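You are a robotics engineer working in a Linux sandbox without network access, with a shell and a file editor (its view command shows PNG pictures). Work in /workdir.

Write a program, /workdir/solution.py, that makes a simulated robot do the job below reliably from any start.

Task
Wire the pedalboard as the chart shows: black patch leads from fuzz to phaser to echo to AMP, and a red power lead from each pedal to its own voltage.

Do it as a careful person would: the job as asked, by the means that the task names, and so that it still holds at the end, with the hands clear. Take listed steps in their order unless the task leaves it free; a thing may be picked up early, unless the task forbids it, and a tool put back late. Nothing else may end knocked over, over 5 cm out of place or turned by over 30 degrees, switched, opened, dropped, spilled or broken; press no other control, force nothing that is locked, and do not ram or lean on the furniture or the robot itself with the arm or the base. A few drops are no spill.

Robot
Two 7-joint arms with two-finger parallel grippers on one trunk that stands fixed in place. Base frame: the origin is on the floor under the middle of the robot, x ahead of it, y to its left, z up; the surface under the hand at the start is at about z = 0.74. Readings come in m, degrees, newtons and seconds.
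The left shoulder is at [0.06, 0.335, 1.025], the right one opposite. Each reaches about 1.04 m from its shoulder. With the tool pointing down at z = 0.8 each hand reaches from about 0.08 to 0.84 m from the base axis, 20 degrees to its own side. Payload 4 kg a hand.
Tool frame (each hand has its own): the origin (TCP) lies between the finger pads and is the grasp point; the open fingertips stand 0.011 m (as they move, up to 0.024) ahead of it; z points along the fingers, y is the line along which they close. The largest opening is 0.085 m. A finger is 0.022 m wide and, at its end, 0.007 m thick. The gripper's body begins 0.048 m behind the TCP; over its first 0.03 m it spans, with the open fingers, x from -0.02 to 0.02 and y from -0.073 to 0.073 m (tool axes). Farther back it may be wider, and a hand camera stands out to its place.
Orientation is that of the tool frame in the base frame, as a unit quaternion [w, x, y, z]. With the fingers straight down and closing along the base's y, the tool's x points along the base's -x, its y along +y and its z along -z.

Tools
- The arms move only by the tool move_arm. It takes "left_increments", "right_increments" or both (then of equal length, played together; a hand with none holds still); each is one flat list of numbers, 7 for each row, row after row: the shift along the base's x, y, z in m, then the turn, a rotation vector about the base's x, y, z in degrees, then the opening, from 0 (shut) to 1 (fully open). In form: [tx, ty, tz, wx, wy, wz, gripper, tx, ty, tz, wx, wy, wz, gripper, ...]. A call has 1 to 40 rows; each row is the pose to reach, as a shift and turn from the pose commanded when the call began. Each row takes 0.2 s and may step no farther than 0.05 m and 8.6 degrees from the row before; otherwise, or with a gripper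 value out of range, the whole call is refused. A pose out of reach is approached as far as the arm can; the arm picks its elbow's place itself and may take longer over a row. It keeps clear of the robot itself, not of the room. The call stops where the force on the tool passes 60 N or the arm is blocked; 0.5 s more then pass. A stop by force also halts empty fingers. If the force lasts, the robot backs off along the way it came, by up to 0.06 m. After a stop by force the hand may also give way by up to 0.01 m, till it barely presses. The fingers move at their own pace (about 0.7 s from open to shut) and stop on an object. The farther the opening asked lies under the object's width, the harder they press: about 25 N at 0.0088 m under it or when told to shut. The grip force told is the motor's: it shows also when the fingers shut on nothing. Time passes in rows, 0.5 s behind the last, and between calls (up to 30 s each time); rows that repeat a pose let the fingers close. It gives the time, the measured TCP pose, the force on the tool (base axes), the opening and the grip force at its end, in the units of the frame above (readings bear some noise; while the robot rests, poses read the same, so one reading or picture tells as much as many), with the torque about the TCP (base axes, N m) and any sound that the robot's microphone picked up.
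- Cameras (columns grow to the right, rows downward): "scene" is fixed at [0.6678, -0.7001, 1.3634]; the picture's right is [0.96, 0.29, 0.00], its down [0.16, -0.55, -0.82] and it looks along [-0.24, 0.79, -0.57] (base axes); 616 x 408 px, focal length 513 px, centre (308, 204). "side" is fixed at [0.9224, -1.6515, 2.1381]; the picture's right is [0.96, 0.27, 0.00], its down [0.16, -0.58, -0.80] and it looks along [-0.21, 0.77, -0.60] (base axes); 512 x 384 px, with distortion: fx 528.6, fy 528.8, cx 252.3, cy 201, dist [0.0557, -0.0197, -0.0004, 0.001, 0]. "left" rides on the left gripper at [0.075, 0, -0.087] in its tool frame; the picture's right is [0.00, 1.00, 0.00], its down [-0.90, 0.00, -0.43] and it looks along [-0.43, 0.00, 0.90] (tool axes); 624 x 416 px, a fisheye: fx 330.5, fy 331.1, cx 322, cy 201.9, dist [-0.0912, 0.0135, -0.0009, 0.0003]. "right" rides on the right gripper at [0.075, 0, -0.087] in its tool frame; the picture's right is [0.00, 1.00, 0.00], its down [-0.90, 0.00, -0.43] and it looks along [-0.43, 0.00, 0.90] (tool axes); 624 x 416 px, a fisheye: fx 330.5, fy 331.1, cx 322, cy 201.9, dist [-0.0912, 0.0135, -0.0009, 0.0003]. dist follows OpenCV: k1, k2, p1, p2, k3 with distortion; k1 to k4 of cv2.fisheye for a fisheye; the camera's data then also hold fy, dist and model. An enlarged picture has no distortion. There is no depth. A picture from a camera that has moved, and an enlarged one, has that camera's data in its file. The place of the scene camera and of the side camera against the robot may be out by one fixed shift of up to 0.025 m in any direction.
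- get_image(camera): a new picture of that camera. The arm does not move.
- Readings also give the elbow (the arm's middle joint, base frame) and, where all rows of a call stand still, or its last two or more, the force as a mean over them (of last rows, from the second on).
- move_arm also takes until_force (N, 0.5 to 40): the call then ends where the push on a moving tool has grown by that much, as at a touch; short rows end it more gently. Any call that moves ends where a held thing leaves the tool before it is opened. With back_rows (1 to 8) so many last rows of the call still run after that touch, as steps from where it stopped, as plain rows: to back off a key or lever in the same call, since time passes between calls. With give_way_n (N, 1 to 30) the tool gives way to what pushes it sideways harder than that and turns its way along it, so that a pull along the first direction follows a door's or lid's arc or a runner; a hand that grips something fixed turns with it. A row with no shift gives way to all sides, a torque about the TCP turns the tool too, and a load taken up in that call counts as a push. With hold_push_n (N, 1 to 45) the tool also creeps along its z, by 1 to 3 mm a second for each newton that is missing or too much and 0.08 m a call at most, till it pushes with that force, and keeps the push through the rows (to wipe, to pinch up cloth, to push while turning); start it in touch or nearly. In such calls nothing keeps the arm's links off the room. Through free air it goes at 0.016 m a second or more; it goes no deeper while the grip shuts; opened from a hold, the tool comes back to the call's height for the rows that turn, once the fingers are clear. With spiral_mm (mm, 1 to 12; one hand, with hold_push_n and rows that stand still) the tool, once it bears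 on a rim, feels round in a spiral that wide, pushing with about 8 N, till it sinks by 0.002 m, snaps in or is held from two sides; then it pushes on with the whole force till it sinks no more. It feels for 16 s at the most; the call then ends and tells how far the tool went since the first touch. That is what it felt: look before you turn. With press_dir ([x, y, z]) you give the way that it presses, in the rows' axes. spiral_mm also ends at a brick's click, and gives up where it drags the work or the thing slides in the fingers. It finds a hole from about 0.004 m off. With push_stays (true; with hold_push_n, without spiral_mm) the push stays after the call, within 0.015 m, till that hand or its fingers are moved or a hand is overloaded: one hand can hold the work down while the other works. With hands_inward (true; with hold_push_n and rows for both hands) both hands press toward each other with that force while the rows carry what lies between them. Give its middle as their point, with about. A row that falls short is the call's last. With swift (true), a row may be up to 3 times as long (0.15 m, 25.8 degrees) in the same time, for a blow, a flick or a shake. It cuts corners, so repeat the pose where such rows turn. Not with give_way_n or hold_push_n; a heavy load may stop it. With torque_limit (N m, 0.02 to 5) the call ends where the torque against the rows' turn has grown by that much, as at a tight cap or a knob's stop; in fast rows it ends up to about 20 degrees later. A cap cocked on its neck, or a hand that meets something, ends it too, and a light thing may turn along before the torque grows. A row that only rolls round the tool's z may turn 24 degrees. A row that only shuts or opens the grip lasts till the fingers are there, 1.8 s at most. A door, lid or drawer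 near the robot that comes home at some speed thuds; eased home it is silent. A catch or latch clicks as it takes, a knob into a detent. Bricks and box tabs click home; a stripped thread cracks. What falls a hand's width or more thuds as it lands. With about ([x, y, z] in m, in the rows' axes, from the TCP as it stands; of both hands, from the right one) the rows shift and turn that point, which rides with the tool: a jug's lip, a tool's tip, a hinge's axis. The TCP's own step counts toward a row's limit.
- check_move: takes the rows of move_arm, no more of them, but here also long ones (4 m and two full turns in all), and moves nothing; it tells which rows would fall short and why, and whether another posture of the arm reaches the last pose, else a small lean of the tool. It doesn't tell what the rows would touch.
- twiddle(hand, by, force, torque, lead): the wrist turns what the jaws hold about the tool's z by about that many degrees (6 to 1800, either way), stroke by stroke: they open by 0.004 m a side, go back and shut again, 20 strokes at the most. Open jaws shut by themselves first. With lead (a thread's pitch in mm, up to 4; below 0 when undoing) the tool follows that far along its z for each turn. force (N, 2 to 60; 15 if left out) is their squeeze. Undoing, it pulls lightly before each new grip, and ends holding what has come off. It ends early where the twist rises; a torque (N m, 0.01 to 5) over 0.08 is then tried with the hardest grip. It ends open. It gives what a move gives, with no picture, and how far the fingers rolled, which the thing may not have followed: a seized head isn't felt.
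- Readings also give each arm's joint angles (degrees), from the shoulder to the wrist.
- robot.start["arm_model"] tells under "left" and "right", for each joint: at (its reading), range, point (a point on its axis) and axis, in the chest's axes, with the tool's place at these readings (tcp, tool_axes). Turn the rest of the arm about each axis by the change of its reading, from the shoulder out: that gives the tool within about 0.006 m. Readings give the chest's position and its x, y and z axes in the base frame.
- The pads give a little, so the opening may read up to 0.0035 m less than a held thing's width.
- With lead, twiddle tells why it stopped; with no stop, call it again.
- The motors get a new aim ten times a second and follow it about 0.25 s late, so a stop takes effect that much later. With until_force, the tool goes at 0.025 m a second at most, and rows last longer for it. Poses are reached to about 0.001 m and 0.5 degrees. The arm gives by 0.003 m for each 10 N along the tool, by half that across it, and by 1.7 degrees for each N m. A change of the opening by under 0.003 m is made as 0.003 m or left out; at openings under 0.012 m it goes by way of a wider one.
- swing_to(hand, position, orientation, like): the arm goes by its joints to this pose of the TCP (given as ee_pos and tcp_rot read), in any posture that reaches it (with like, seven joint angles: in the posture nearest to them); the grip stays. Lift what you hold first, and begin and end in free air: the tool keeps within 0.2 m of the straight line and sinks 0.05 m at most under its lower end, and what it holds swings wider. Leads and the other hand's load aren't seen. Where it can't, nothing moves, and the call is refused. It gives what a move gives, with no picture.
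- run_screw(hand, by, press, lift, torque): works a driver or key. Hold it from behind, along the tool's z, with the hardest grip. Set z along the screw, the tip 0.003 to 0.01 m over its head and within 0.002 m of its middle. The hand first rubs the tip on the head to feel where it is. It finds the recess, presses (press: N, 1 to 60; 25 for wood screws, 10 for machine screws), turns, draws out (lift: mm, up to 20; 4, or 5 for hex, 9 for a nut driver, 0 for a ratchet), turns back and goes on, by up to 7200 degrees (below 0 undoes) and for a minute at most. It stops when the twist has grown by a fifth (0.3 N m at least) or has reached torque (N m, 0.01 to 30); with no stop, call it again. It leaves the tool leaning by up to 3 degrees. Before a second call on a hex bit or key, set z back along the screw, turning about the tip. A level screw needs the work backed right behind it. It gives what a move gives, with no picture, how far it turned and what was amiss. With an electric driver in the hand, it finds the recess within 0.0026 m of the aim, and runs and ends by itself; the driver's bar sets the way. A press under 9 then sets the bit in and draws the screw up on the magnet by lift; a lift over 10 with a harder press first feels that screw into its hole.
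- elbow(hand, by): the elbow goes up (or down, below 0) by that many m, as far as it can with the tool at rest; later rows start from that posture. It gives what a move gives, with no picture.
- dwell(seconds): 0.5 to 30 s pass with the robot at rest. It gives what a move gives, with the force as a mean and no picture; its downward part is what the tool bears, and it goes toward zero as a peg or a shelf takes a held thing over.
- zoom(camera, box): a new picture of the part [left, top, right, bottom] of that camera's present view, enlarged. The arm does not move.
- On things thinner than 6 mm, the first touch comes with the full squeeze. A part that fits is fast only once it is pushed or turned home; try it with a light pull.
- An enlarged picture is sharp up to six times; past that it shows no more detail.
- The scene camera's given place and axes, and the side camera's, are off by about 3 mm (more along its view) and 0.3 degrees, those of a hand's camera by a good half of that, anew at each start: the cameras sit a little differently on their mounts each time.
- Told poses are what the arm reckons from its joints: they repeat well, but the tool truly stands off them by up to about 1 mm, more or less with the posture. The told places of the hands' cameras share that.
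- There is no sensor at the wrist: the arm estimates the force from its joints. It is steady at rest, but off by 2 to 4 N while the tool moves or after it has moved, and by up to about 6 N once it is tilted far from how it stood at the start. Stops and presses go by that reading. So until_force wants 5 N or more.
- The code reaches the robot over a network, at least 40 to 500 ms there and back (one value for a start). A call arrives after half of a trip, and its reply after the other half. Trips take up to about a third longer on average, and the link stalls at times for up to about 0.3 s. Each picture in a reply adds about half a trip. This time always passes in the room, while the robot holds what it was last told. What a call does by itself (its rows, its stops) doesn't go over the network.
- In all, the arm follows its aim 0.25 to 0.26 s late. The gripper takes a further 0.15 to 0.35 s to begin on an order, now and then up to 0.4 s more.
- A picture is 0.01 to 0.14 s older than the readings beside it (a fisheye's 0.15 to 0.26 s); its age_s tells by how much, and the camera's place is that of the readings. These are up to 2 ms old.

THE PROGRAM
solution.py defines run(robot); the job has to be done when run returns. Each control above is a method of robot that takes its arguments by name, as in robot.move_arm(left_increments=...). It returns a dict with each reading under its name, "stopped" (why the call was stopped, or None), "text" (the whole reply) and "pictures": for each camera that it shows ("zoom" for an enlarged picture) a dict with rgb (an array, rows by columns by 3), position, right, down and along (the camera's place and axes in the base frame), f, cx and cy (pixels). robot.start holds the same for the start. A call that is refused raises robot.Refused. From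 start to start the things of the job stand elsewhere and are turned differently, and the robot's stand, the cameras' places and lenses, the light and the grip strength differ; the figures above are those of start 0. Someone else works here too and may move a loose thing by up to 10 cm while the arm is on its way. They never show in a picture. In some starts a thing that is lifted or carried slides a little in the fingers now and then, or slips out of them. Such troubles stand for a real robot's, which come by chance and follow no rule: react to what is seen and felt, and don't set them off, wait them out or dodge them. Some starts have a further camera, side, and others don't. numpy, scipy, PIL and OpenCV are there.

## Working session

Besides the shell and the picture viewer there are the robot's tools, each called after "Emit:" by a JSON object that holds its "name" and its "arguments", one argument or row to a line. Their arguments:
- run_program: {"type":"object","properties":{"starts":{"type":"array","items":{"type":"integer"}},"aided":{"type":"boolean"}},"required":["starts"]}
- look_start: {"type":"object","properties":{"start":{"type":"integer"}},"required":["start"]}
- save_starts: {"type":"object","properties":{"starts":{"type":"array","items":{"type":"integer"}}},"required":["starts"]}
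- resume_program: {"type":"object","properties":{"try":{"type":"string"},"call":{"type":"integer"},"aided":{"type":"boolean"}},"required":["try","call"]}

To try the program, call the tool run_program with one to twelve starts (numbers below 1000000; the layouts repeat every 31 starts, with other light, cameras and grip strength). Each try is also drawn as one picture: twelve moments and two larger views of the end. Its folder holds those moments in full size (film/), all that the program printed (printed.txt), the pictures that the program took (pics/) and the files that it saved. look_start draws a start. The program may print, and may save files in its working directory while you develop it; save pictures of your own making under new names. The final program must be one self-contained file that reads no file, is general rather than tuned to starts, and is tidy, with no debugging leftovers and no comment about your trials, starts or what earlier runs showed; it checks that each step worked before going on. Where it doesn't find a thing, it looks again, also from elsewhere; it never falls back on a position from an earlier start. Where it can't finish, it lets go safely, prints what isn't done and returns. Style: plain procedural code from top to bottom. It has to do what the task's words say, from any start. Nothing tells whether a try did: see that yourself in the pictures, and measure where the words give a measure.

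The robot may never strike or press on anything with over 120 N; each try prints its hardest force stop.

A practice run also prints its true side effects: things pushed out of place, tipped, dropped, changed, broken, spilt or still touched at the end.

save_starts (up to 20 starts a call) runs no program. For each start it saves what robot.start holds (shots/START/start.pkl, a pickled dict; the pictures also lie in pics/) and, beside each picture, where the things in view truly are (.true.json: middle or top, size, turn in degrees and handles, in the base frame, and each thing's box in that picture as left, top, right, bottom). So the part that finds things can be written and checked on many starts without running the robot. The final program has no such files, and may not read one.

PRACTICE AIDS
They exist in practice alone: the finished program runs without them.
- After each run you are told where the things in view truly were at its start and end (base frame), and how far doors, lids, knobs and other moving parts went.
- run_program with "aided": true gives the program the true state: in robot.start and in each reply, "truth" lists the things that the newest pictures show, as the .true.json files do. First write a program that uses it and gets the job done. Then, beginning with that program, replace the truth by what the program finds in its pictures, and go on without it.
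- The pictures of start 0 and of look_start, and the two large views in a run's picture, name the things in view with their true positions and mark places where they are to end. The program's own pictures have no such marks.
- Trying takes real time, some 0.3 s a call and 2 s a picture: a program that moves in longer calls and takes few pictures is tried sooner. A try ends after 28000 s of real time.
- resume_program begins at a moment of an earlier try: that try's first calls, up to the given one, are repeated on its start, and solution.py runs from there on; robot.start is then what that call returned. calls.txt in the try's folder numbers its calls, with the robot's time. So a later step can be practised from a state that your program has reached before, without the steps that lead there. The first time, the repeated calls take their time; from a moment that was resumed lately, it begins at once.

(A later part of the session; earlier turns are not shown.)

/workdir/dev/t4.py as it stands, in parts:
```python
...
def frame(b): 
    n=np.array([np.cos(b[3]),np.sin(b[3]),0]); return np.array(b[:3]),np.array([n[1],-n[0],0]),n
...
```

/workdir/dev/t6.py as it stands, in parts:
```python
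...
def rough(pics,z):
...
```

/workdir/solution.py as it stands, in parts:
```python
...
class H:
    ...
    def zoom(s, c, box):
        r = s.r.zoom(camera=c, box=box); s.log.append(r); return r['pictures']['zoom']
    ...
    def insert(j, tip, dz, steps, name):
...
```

View /tmp/a.png

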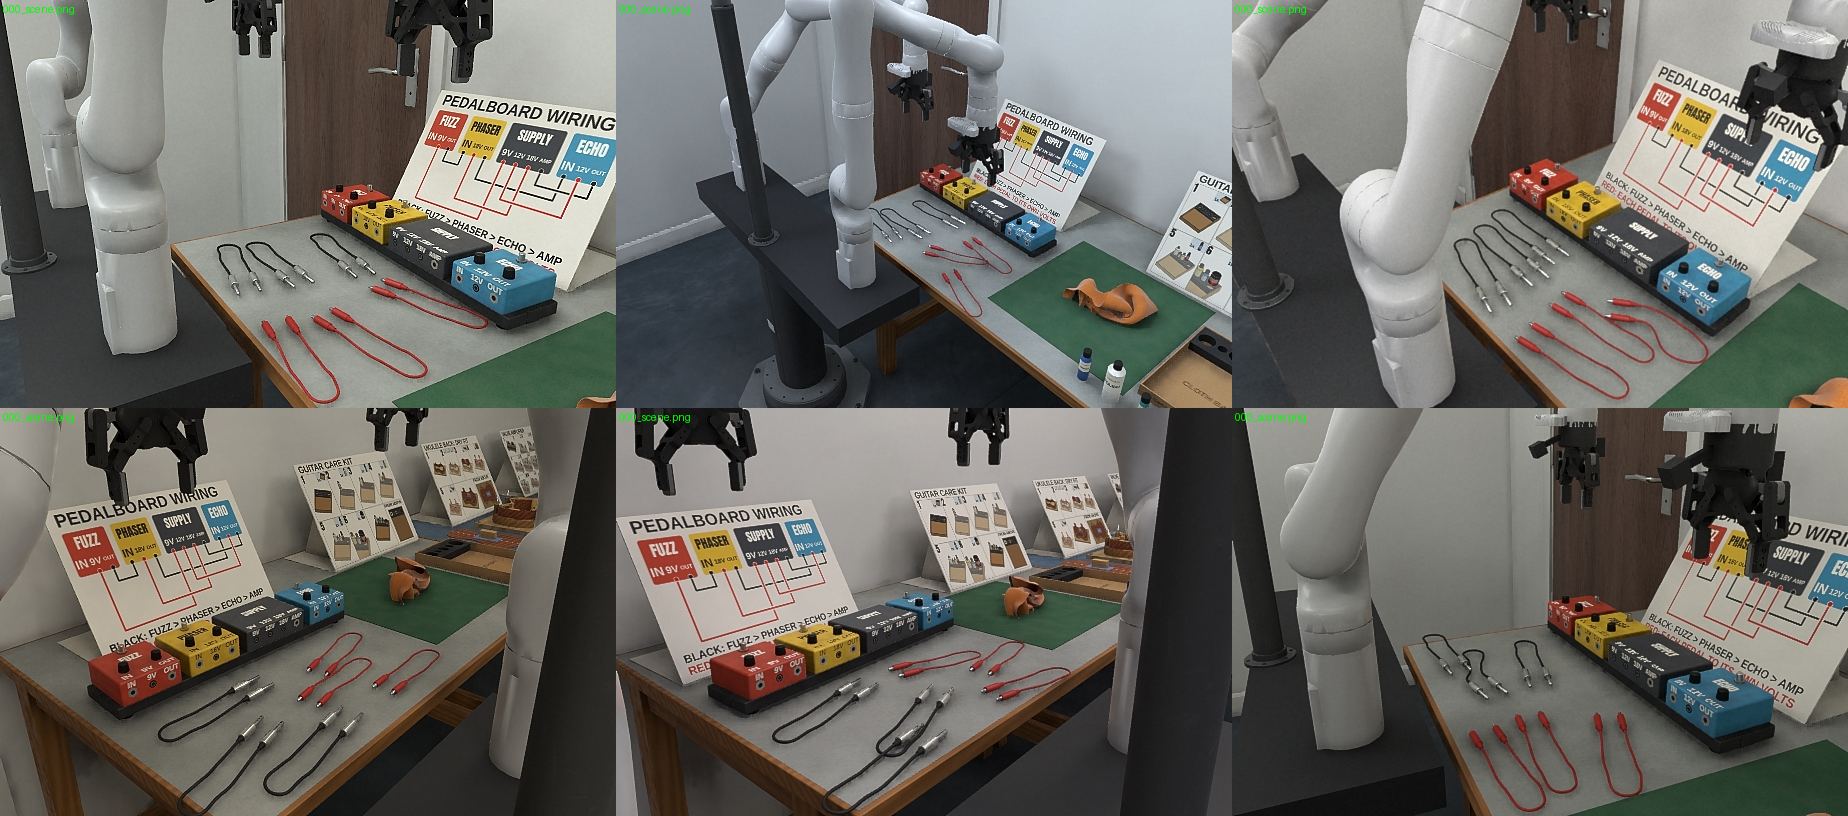

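```bash
mkdir -p /workdir/src; cd /workdir; cat > src/a_base.py <<'E'
"""Wire the pedalboard: three black patch leads, then three red power leads."""
import cv2
import numpy as np
from scipy import ndimage, optimize
from scipy.spatial.transform import Rotation

UP = np.array([0.0, 0.0, 1.0])
TABLE = 0.74
JACK_Z = TABLE + 0.046
BOX_Z = (TABLE + 0.030, TABLE + 0.070)

# The board's frame: u runs along the sockets from FUZZ IN, v points out of their face.
PEDALS = (0.034, 0.154, 0.434)
SOCKETS = {
    'FUZZ 9V': 0.034, 'FUZZ OUT': 0.068,
    'PHASER IN': 0.120, 'PHASER 18V': 0.154, 'PHASER OUT': 0.188,
    'SUPPLY 9V': 0.243, 'SUPPLY 12V': 0.277, 'SUPPLY 18V': 0.311, 'AMP': 0.345,
    'ECHO IN': 0.400, 'ECHO 12V': 0.434, 'ECHO OUT': 0.468,
}

SHOULDER = {'left': np.array([0.06, 0.335, 1.025]), 'right': np.array([0.06, -0.335, 1.025])}
PARKED = {'left': np.array([0.22, 0.62, 1.14]), 'right': np.array([0.30, -0.68, 1.14])}
UPPER_ARM, FOREARM, HAND = 0.421, 0.314, 0.3095
CAMERA = np.array([0.075, 0.0, -0.087])
OPENING = 0.085

now = {}


# ---------------------------------------------------------------- geometry

def heading(angle):
    a = np.radians(angle)
    return np.stack([np.cos(a), np.sin(a), np.zeros_like(a)], -1)


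def bearing(d):
    return np.degrees(np.arctan2(d[..., 1], d[..., 0]))


def wrap(angle):
    return (angle + 180.0) % 360.0 - 180.0


def ramp(x, low, high):
    return np.clip((x - low) / (high - low), 0.0, 1.0)


def place(board, u, v, z):
    """Base-frame points for board coordinates; a board is (x, y, yaw)."""
    u, v, z = (np.asarray(a, float)[..., None] for a in (u, v, z))
    return np.array([board[0], board[1], 0.0]) + u * heading(board[2] - 90.0) - v * heading(board[2]) + z * UP


def on_board(board, points):
    d = np.asarray(points) - np.array([board[0], board[1], 0.0])
    return d @ heading(board[2] - 90.0), -d @ heading(board[2])


def attitude(yaw, pitch=0.0, roll=0.0):
    """Tool axes: fingers down, camera behind the heading, fingertips pitched ahead and rolled about it."""
    return Rotation.from_euler('ZXY', [yaw, roll, -pitch], degrees=True).as_matrix() @ np.diag([-1.0, 1.0, -1.0])


def project(picture, points):
    d = np.asarray(points, float) - np.asarray(picture['position'])
    x, y, z = (d @ np.asarray(picture[axis]) for axis in ('right', 'down', 'along'))
    if picture.get('model') == 'fisheye':
        r = np.hypot(x, y) + 1e-12
        t = np.arctan2(r, z)
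        scale = t * np.polyval([*picture['dist'][::-1], 1.0], t * t) / r
    else:
        scale = 1.0 / np.maximum(z, 1e-6)
        if picture.get('dist') is not None:
            k1, k2 = picture['dist'][:2]
            scale = scale * np.polyval([k2, k1, 1.0], np.minimum((x * x + y * y) * scale ** 2, 2.0))
    return np.stack([picture['f'] * x * scale + picture['cx'],
                     picture.get('fy', picture['f']) * y * scale + picture['cy']], -1)


def sample(picture, image, points, outside=0.0):
    """An image's values where a grid of points shows in the picture."""
    pixels = np.float32(np.clip(project(picture, points), -1e4, 1e4))
    return cv2.remap(image, pixels[..., 0], pixels[..., 1], cv2.INTER_LINEAR, borderValue=(outside,) * 4)


# ---------------------------------------------------------------- moving

def note(reply):
    now.update(reply)
    return reply


def tool_pose(hand):
    w, x, y, z = now[hand + '_tcp_rot']
    return np.array(now[hand + '_ee_pos']), Rotation.from_quat([x, y, z, w]).as_matrix()


def tool_angles(hand):
    yaw, roll, pitch = Rotation.from_matrix(tool_pose(hand)[1] @ np.diag([-1.0, 1.0, -1.0])).as_euler('ZXY', degrees=True)
    return np.array([yaw, -pitch, roll])


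def reach_margin(hand, position, axes):
    """How far (m) the wrist is inside the arm's working range; negative outside it."""
    d = position - HAND * axes[:, 2] - SHOULDER[hand]
    span = np.linalg.norm(d)
    margin = min(0.728 - span, span - 0.248)
    if margin < 0:
        return margin
    lift = UP - d * d[2] / span ** 2
    bend = np.arccos((span ** 2 + FOREARM ** 2 - UPPER_ARM ** 2) / (2 * span * FOREARM))
    forearm = np.cos(bend) * d / span - np.sin(bend) * lift / np.linalg.norm(lift)
    return min(margin, 0.004 * (115.0 - np.degrees(np.arccos(np.clip(forearm @ axes[:, 2], -1, 1)))))


def wound_yaw(hand, position, yaw):
    """The yaw, counted so that turning to it keeps the last joint away from its stop."""
    middle = bearing(position - SHOULDER[hand]) + (20.0 if hand == 'right' else -20.0)
    return middle + wrap(yaw - middle)


def rows_to(hand, poses, gap):
    position, axes = tool_pose(hand)
    rows = []
    for p, angles in poses:
        turn = Rotation.from_matrix(attitude(*angles) @ axes.T).as_rotvec(degrees=True)
        rows += [*(p - position), *turn, min(gap / OPENING, 1.0)]
    return {hand + '_increments': [float(x) for x in rows]}


def route(hand, stops, step, turn):
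    """Poses in small steps from where the hand is through the stops, each a position and three angles."""
    position, angles = tool_pose(hand)[0], tool_angles(hand)
    angles[0] = wound_yaw(hand, position, angles[0])
    poses = []
    for goal, goal_angles in stops:
        goal_angles = np.array([wound_yaw(hand, goal, goal_angles[0]), *goal_angles[1:]])
        count = int(max(np.linalg.norm(goal - position) / step, np.linalg.norm(goal_angles - angles) / turn)) + 1
        for t in np.arange(1, count + 1) / count:
            poses.append((position + t * (goal - position), angles + t * (goal_angles - angles)))
        position, angles = goal, goal_angles
    return poses


def go(robot, hand, stops, gap, step=0.04, turn=8.0, settle=1, **options):
    """Move through the stops; tell whether the hand arrived."""
    poses = route(hand, stops, step, turn)
    poses += poses[-1:] * settle
    for first in range(0, len(poses), 20):
        part = poses[first:first + 20]
        reply = note(robot.move_arm(**rows_to(hand, part, gap), **options))
        if reply['stopped'] or np.linalg.norm(tool_pose(hand)[0] - part[-1][0]) > 0.006:
            return False
    return True


def flip_wrist(robot, hand):
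    """Take the wrist's mirrored posture, in which it turns freely both ways from straight ahead."""
    joints = list(now[hand + '_joint angles'])
    if abs(joints[6]) < 90:
        return
    like = joints[:4] + [wrap(joints[4] + 180.0), -joints[5], wrap(joints[6] + 180.0)]
    note(robot.swing_to(hand=hand, position=now[hand + '_ee_pos'], orientation=now[hand + '_tcp_rot'], like=like))


def zoom_on(robot, hand, points):
    """An enlarged picture of the part of the hand camera's view that holds the points."""
    position, axes = tool_pose(hand)
    lens = dict(robot.start['pictures'][hand], **now['mounts'][hand])
    pixels = project(lens, (np.asarray(points) - position) @ axes)
    size = np.array(lens['rgb'].shape[1::-1])
    side = np.clip(np.ptp(pixels, axis=0).max(), 110, size.min())
    corner = np.clip((pixels.min(0) + pixels.max(0) - side) / 2, 0, size - side)
    return note(robot.zoom(camera=hand, box=[int(x) for x in (*corner, *(corner + side))]))['pictures']['zoom']


def mount(hand, picture):
    """A hand camera's place and axes in its tool frame."""
    position, axes = tool_pose(hand)
    found = {axis: np.asarray(picture[axis]) @ axes for axis in ('right', 'down', 'along')}
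    return dict(found, position=(picture['position'] - position) @ axes)

E
cat > src/b_board.py <<'E'

# ---------------------------------------------------------------- the board

def pedal_colours(rgb):
    """How red (fuzz), yellow (phaser) and blue (echo) each pixel is."""
    c = cv2.GaussianBlur(np.float32(rgb), (0, 0), 1.0)
    r, g, b = np.moveaxis(c / (c.sum(2, keepdims=True) + 30), 2, 0)
    red = ramp(r - g, 0.15, 0.28) * ramp(g - b, 0.14, 0.08)
    yellow = ramp(g - b, 0.12, 0.22) * ramp(r - g, -0.03, 0.02) * ramp(r - g, 0.24, 0.17)
    blue = ramp(b - r, 0.12, 0.2) * ramp(g - r, 0.06, 0.12)
    return np.float32(np.dstack([red, yellow, blue]))


def spot_board(pictures):
    """Search the whole workspace for the three pedals in their row; gives the board and a score."""
    cell = 0.008
    y, x = np.mgrid[-0.9:0.9:cell, -0.2:1.4:cell]
    grid = np.dstack([x, y, np.full_like(x, BOX_Z[1])])
    plan = sum(sample(p, pedal_colours(p['rgb']), grid) for p in pictures)
    dy, dx = np.mgrid[-36:37, -36:37] * cell
    best = (0.0, None)
    for yaw in np.arange(-180.0, 180.0, 3.0):
        u, v = on_board((0, 0, yaw), np.dstack([dx, dy, 0 * dx]))
        score = 0
        for k, middle in enumerate(PEDALS):
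            far = np.maximum(abs(u + 0.234 - middle), abs(v))
            top, around = far < 0.047, (far > 0.06) & (far < 0.085) & (v < 0.05)
            kernel = np.float32(top / top.sum() - 0.5 * around / around.sum())
            score = score + np.sqrt(np.maximum(cv2.filter2D(plan[..., k], -1, kernel, borderType=cv2.BORDER_CONSTANT), 0))
        at = np.unravel_index(score.argmax(), score.shape)
        if score[at] > best[0]:
            best = (score[at], np.array([*place((x[at], y[at], yaw), -0.234, 0.05, 0)[:2], yaw]))
    return best[1], best[0]


def outline_match(board, views, reach):
    """How well each pedal's outline follows the edge of its colour, from 0 to 1."""
    scores = np.zeros(3)
    for k, middle in enumerate(PEDALS):
        u, v, z = np.meshgrid([middle - 0.0495, middle + 0.0495], [-0.0995, -0.0005], BOX_Z)
        corners = place(board, u.ravel(), v.ravel(), z.ravel())
        total, count = 0.0, 0.0
        for picture, colours in views:
            hull = cv2.convexHull(np.float32(project(picture, corners)))[:, 0]
            edges = np.roll(hull, -1, 0) - hull
            lengths = np.linalg.norm(edges, axis=1) + 1e-6
            inward = edges[:, ::-1] * [-1, 1] / lengths[:, None] * reach
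            along = hull[:, None] + edges[:, None] * np.linspace(0.1, 0.9, 14)[:, None]
            inner, outer = (ndimage.map_coordinates(colours[k], (along + side * inward[:, None]).T[::-1], order=1, cval=np.nan)
                            for side in (1, -1))
            total += np.nansum((inner - outer) * lengths)
            count += np.sum(np.isfinite(inner - outer) * lengths)
        scores[k] = total / max(count, 2000.0)
    return scores


def fit_board(pictures, board):
    """Refine the board's pose on the pedals' outlines; gives it with the worst pedal's match."""
    colours = [pedal_colours(p['rgb']) for p in pictures]
    for reach, move in ((20.0, 0.02), (7.0, 0.006), (2.5, 0.002)):
        views = [(p, [cv2.GaussianBlur(c[..., k], (0, 0), reach * 0.7) for k in range(3)]) for p, c in zip(pictures, colours)]
        simplex = np.vstack([board, board + np.diag([move, move, 200 * move])])
        board = optimize.minimize(lambda b: -outline_match(b, views, reach).sum(), board, method='Nelder-Mead',
                                  options=dict(initial_simplex=simplex, maxfev=110, xatol=1e-4, fatol=1e-4)).x
    return board, outline_match(board, views, 5.0).min()


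def lookout(board, u):
    """A pose of the right hand from which its camera sees the table in front of the board."""
    options = []
    for v in np.arange(0.14, 0.36, 0.03):
        angles = (board[2], np.degrees(np.arctan2(v, 0.44)) - 32.0, 0.0)
        axes = attitude(*angles)
        position = place(board, u, v, TABLE + 0.44) - axes @ CAMERA
        options.append((min(reach_margin('right', position, axes), 0.06) - 0.1 * v, position, angles))
    return max(options, key=lambda option: option[0])[1:]

E
cat > dev/ex7.py <<'E'
import json,time
def run(robot):
    note(robot.start)
    now['mounts'] = {h: mount(h, robot.start['pictures'][h]) for h in SHOULDER}
    board, score = spot_board([robot.start['pictures'][c] for c in ('scene', 'left', 'right')])
    print(board, score)
    print(go(robot, 'left', [(PARKED['left'], (30, 0, 0))], 0.0), now['left_joint angles'])
    print(go(robot, 'right', [(np.array([0.40, -0.30, 1.12]), (0, 0, 0))], 0.0), now['right_joint angles'])
    flip_wrist(robot, 'right'); print(now['clock'], now['right_joint angles'])
    for u in (0.15, 0.38):
        pose = lookout(board, u)
        print(pose, go(robot, 'right', [pose], 0.0), now['right_joint angles'], now['right_elbow'], now['text'][:80].split('\n')[0])
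        pics = [zoom_on(robot, 'right', place(board, [a, a, b, b], [-0.05, 0.31, -0.05, 0.31], TABLE)) for a, b in ((-0.09, 0.3), (0.22, 0.61))]
        t = time.time(); board, q = fit_board(pics, board); print('BOARD', board.tolist(), q, time.time() - t)
        r = note(robot.get_image(camera='right'))
        json.dump(dict(board=board.tolist(), truth=r.get('truth')), open(f'truth{u}.json', 'w'))
E
cat src/a_base.py src/b_board.py dev/ex7.py > solution.py; python3 - <<'E'
import sys; sys.path.insert(0,'.')
import solution as S, pickle, numpy as np,time
R=pickle.load(open('dev/rough.pkl','rb'))
for i in (0,3,7,10,21):
    s=pickle.load(open(f'shots/{i}/start.pkl','rb')); S.note(s);t=time.time()
    b,sc=S.spot_board([s['pictures'][c] for c in ('scene','left','right')]); print(i,b,sc,np.round(R[i],3),time.time()-t)
    for u in (.15,.38):
        p,a=S.lookout(b,u); print('  ',p,a,S.reach_margin('right',p,S.attitude(*a)))
print(S.tool_angles('right'),S.mount('right',s['pictures']['right']), S.attitude(0,20,0), S.attitude(0,0,20))
E
```

```text
0 [ 0.40268183  0.21640367 51.        ] 4.126456 [ 4.128 51.     0.403  0.216] 0.816622257232666
   [ 0.41736677 -0.00381429  1.08749927] (np.float64(51.0), np.float64(-4.402704131356277), 0.0) 0.0833582178832043
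   [ 0.58020098 -0.1682044   1.09116715] (np.float64(51.0), np.float64(-1.4207731275109836), 0.0) 0.059750803666945185
3 [ 0.486 -0.09   0.   ] 4.2351036 [ 4.237  0.     0.486 -0.082] 0.8019518852233887
   [ 0.39709773 -0.24        1.07712619] (np.float64(0.0), np.float64(-14.349875780069876), 0.0) 0.08289252625529969
   [ 0.39709773 -0.47        1.07712619] (np.float64(0.0), np.float64(-14.349875780069876), 0.0) 0.08199717298451406
7 [ 0.45664758  0.27541932 48.        ] 3.8225522 [ 3.827 48.     0.457  0.275] 0.7878644466400146
   [0.44287131 0.03594774 1.09116715] (np.float64(48.0), np.float64(-1.4207731275109836), 0.0) 0.06961653742953089
   [ 0.57907026 -0.15651761  1.09848232] (np.float64(48.0), np.float64(4.027373385103608), 0.0) 0.07455761419890716
10 [ 0.438 -0.05   0.   ] 4.224422 [ 4.228  0.     0.438 -0.05 ] 0.7910854816436768
   [ 0.34909773 -0.2         1.07712619] (np.float64(0.0), np.float64(-14.349875780069876), 0.0) 0.09084857906960718
   [ 0.34909773 -0.43        1.07712619] (np.float64(0.0), np.float64(-14.349875780069876), 0.0) 0.09076838954523117
21 [ 0.47118167  0.30210765 45.        ] 3.872446 [ 3.876 45.     0.471  0.302] 0.8011832237243652
   [0.42669486 0.0454888  1.09484293] (np.float64(45.0), np.float64(1.3885135761115066), 0.0) 0.08363953295822879
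   [ 0.57083075 -0.13564443  1.09848232] (np.float64(45.0), np.float64(4.027373385103608), 0.0) 0.07575615800708957
[-0. -0.  0.] {'right': array([0., 1., 0.]), 'down': array([-9.027e-01,  1.000e-04, -4.302e-01]), 'along': array([-4.302e-01, -1.000e-04,  9.027e-01]), 'position': array([ 0.0742, -0.0003, -0.0873])} [[-0.93969262  0.          0.34202014]
 [ 0.          1.          0.        ]
 [-0.34202014  0.         -0.93969262]] [[-1.          0.          0.        ]
 [ 0.          0.93969262  0.34202014]
 [ 0.          0.34202014 -0.93969262]]
```

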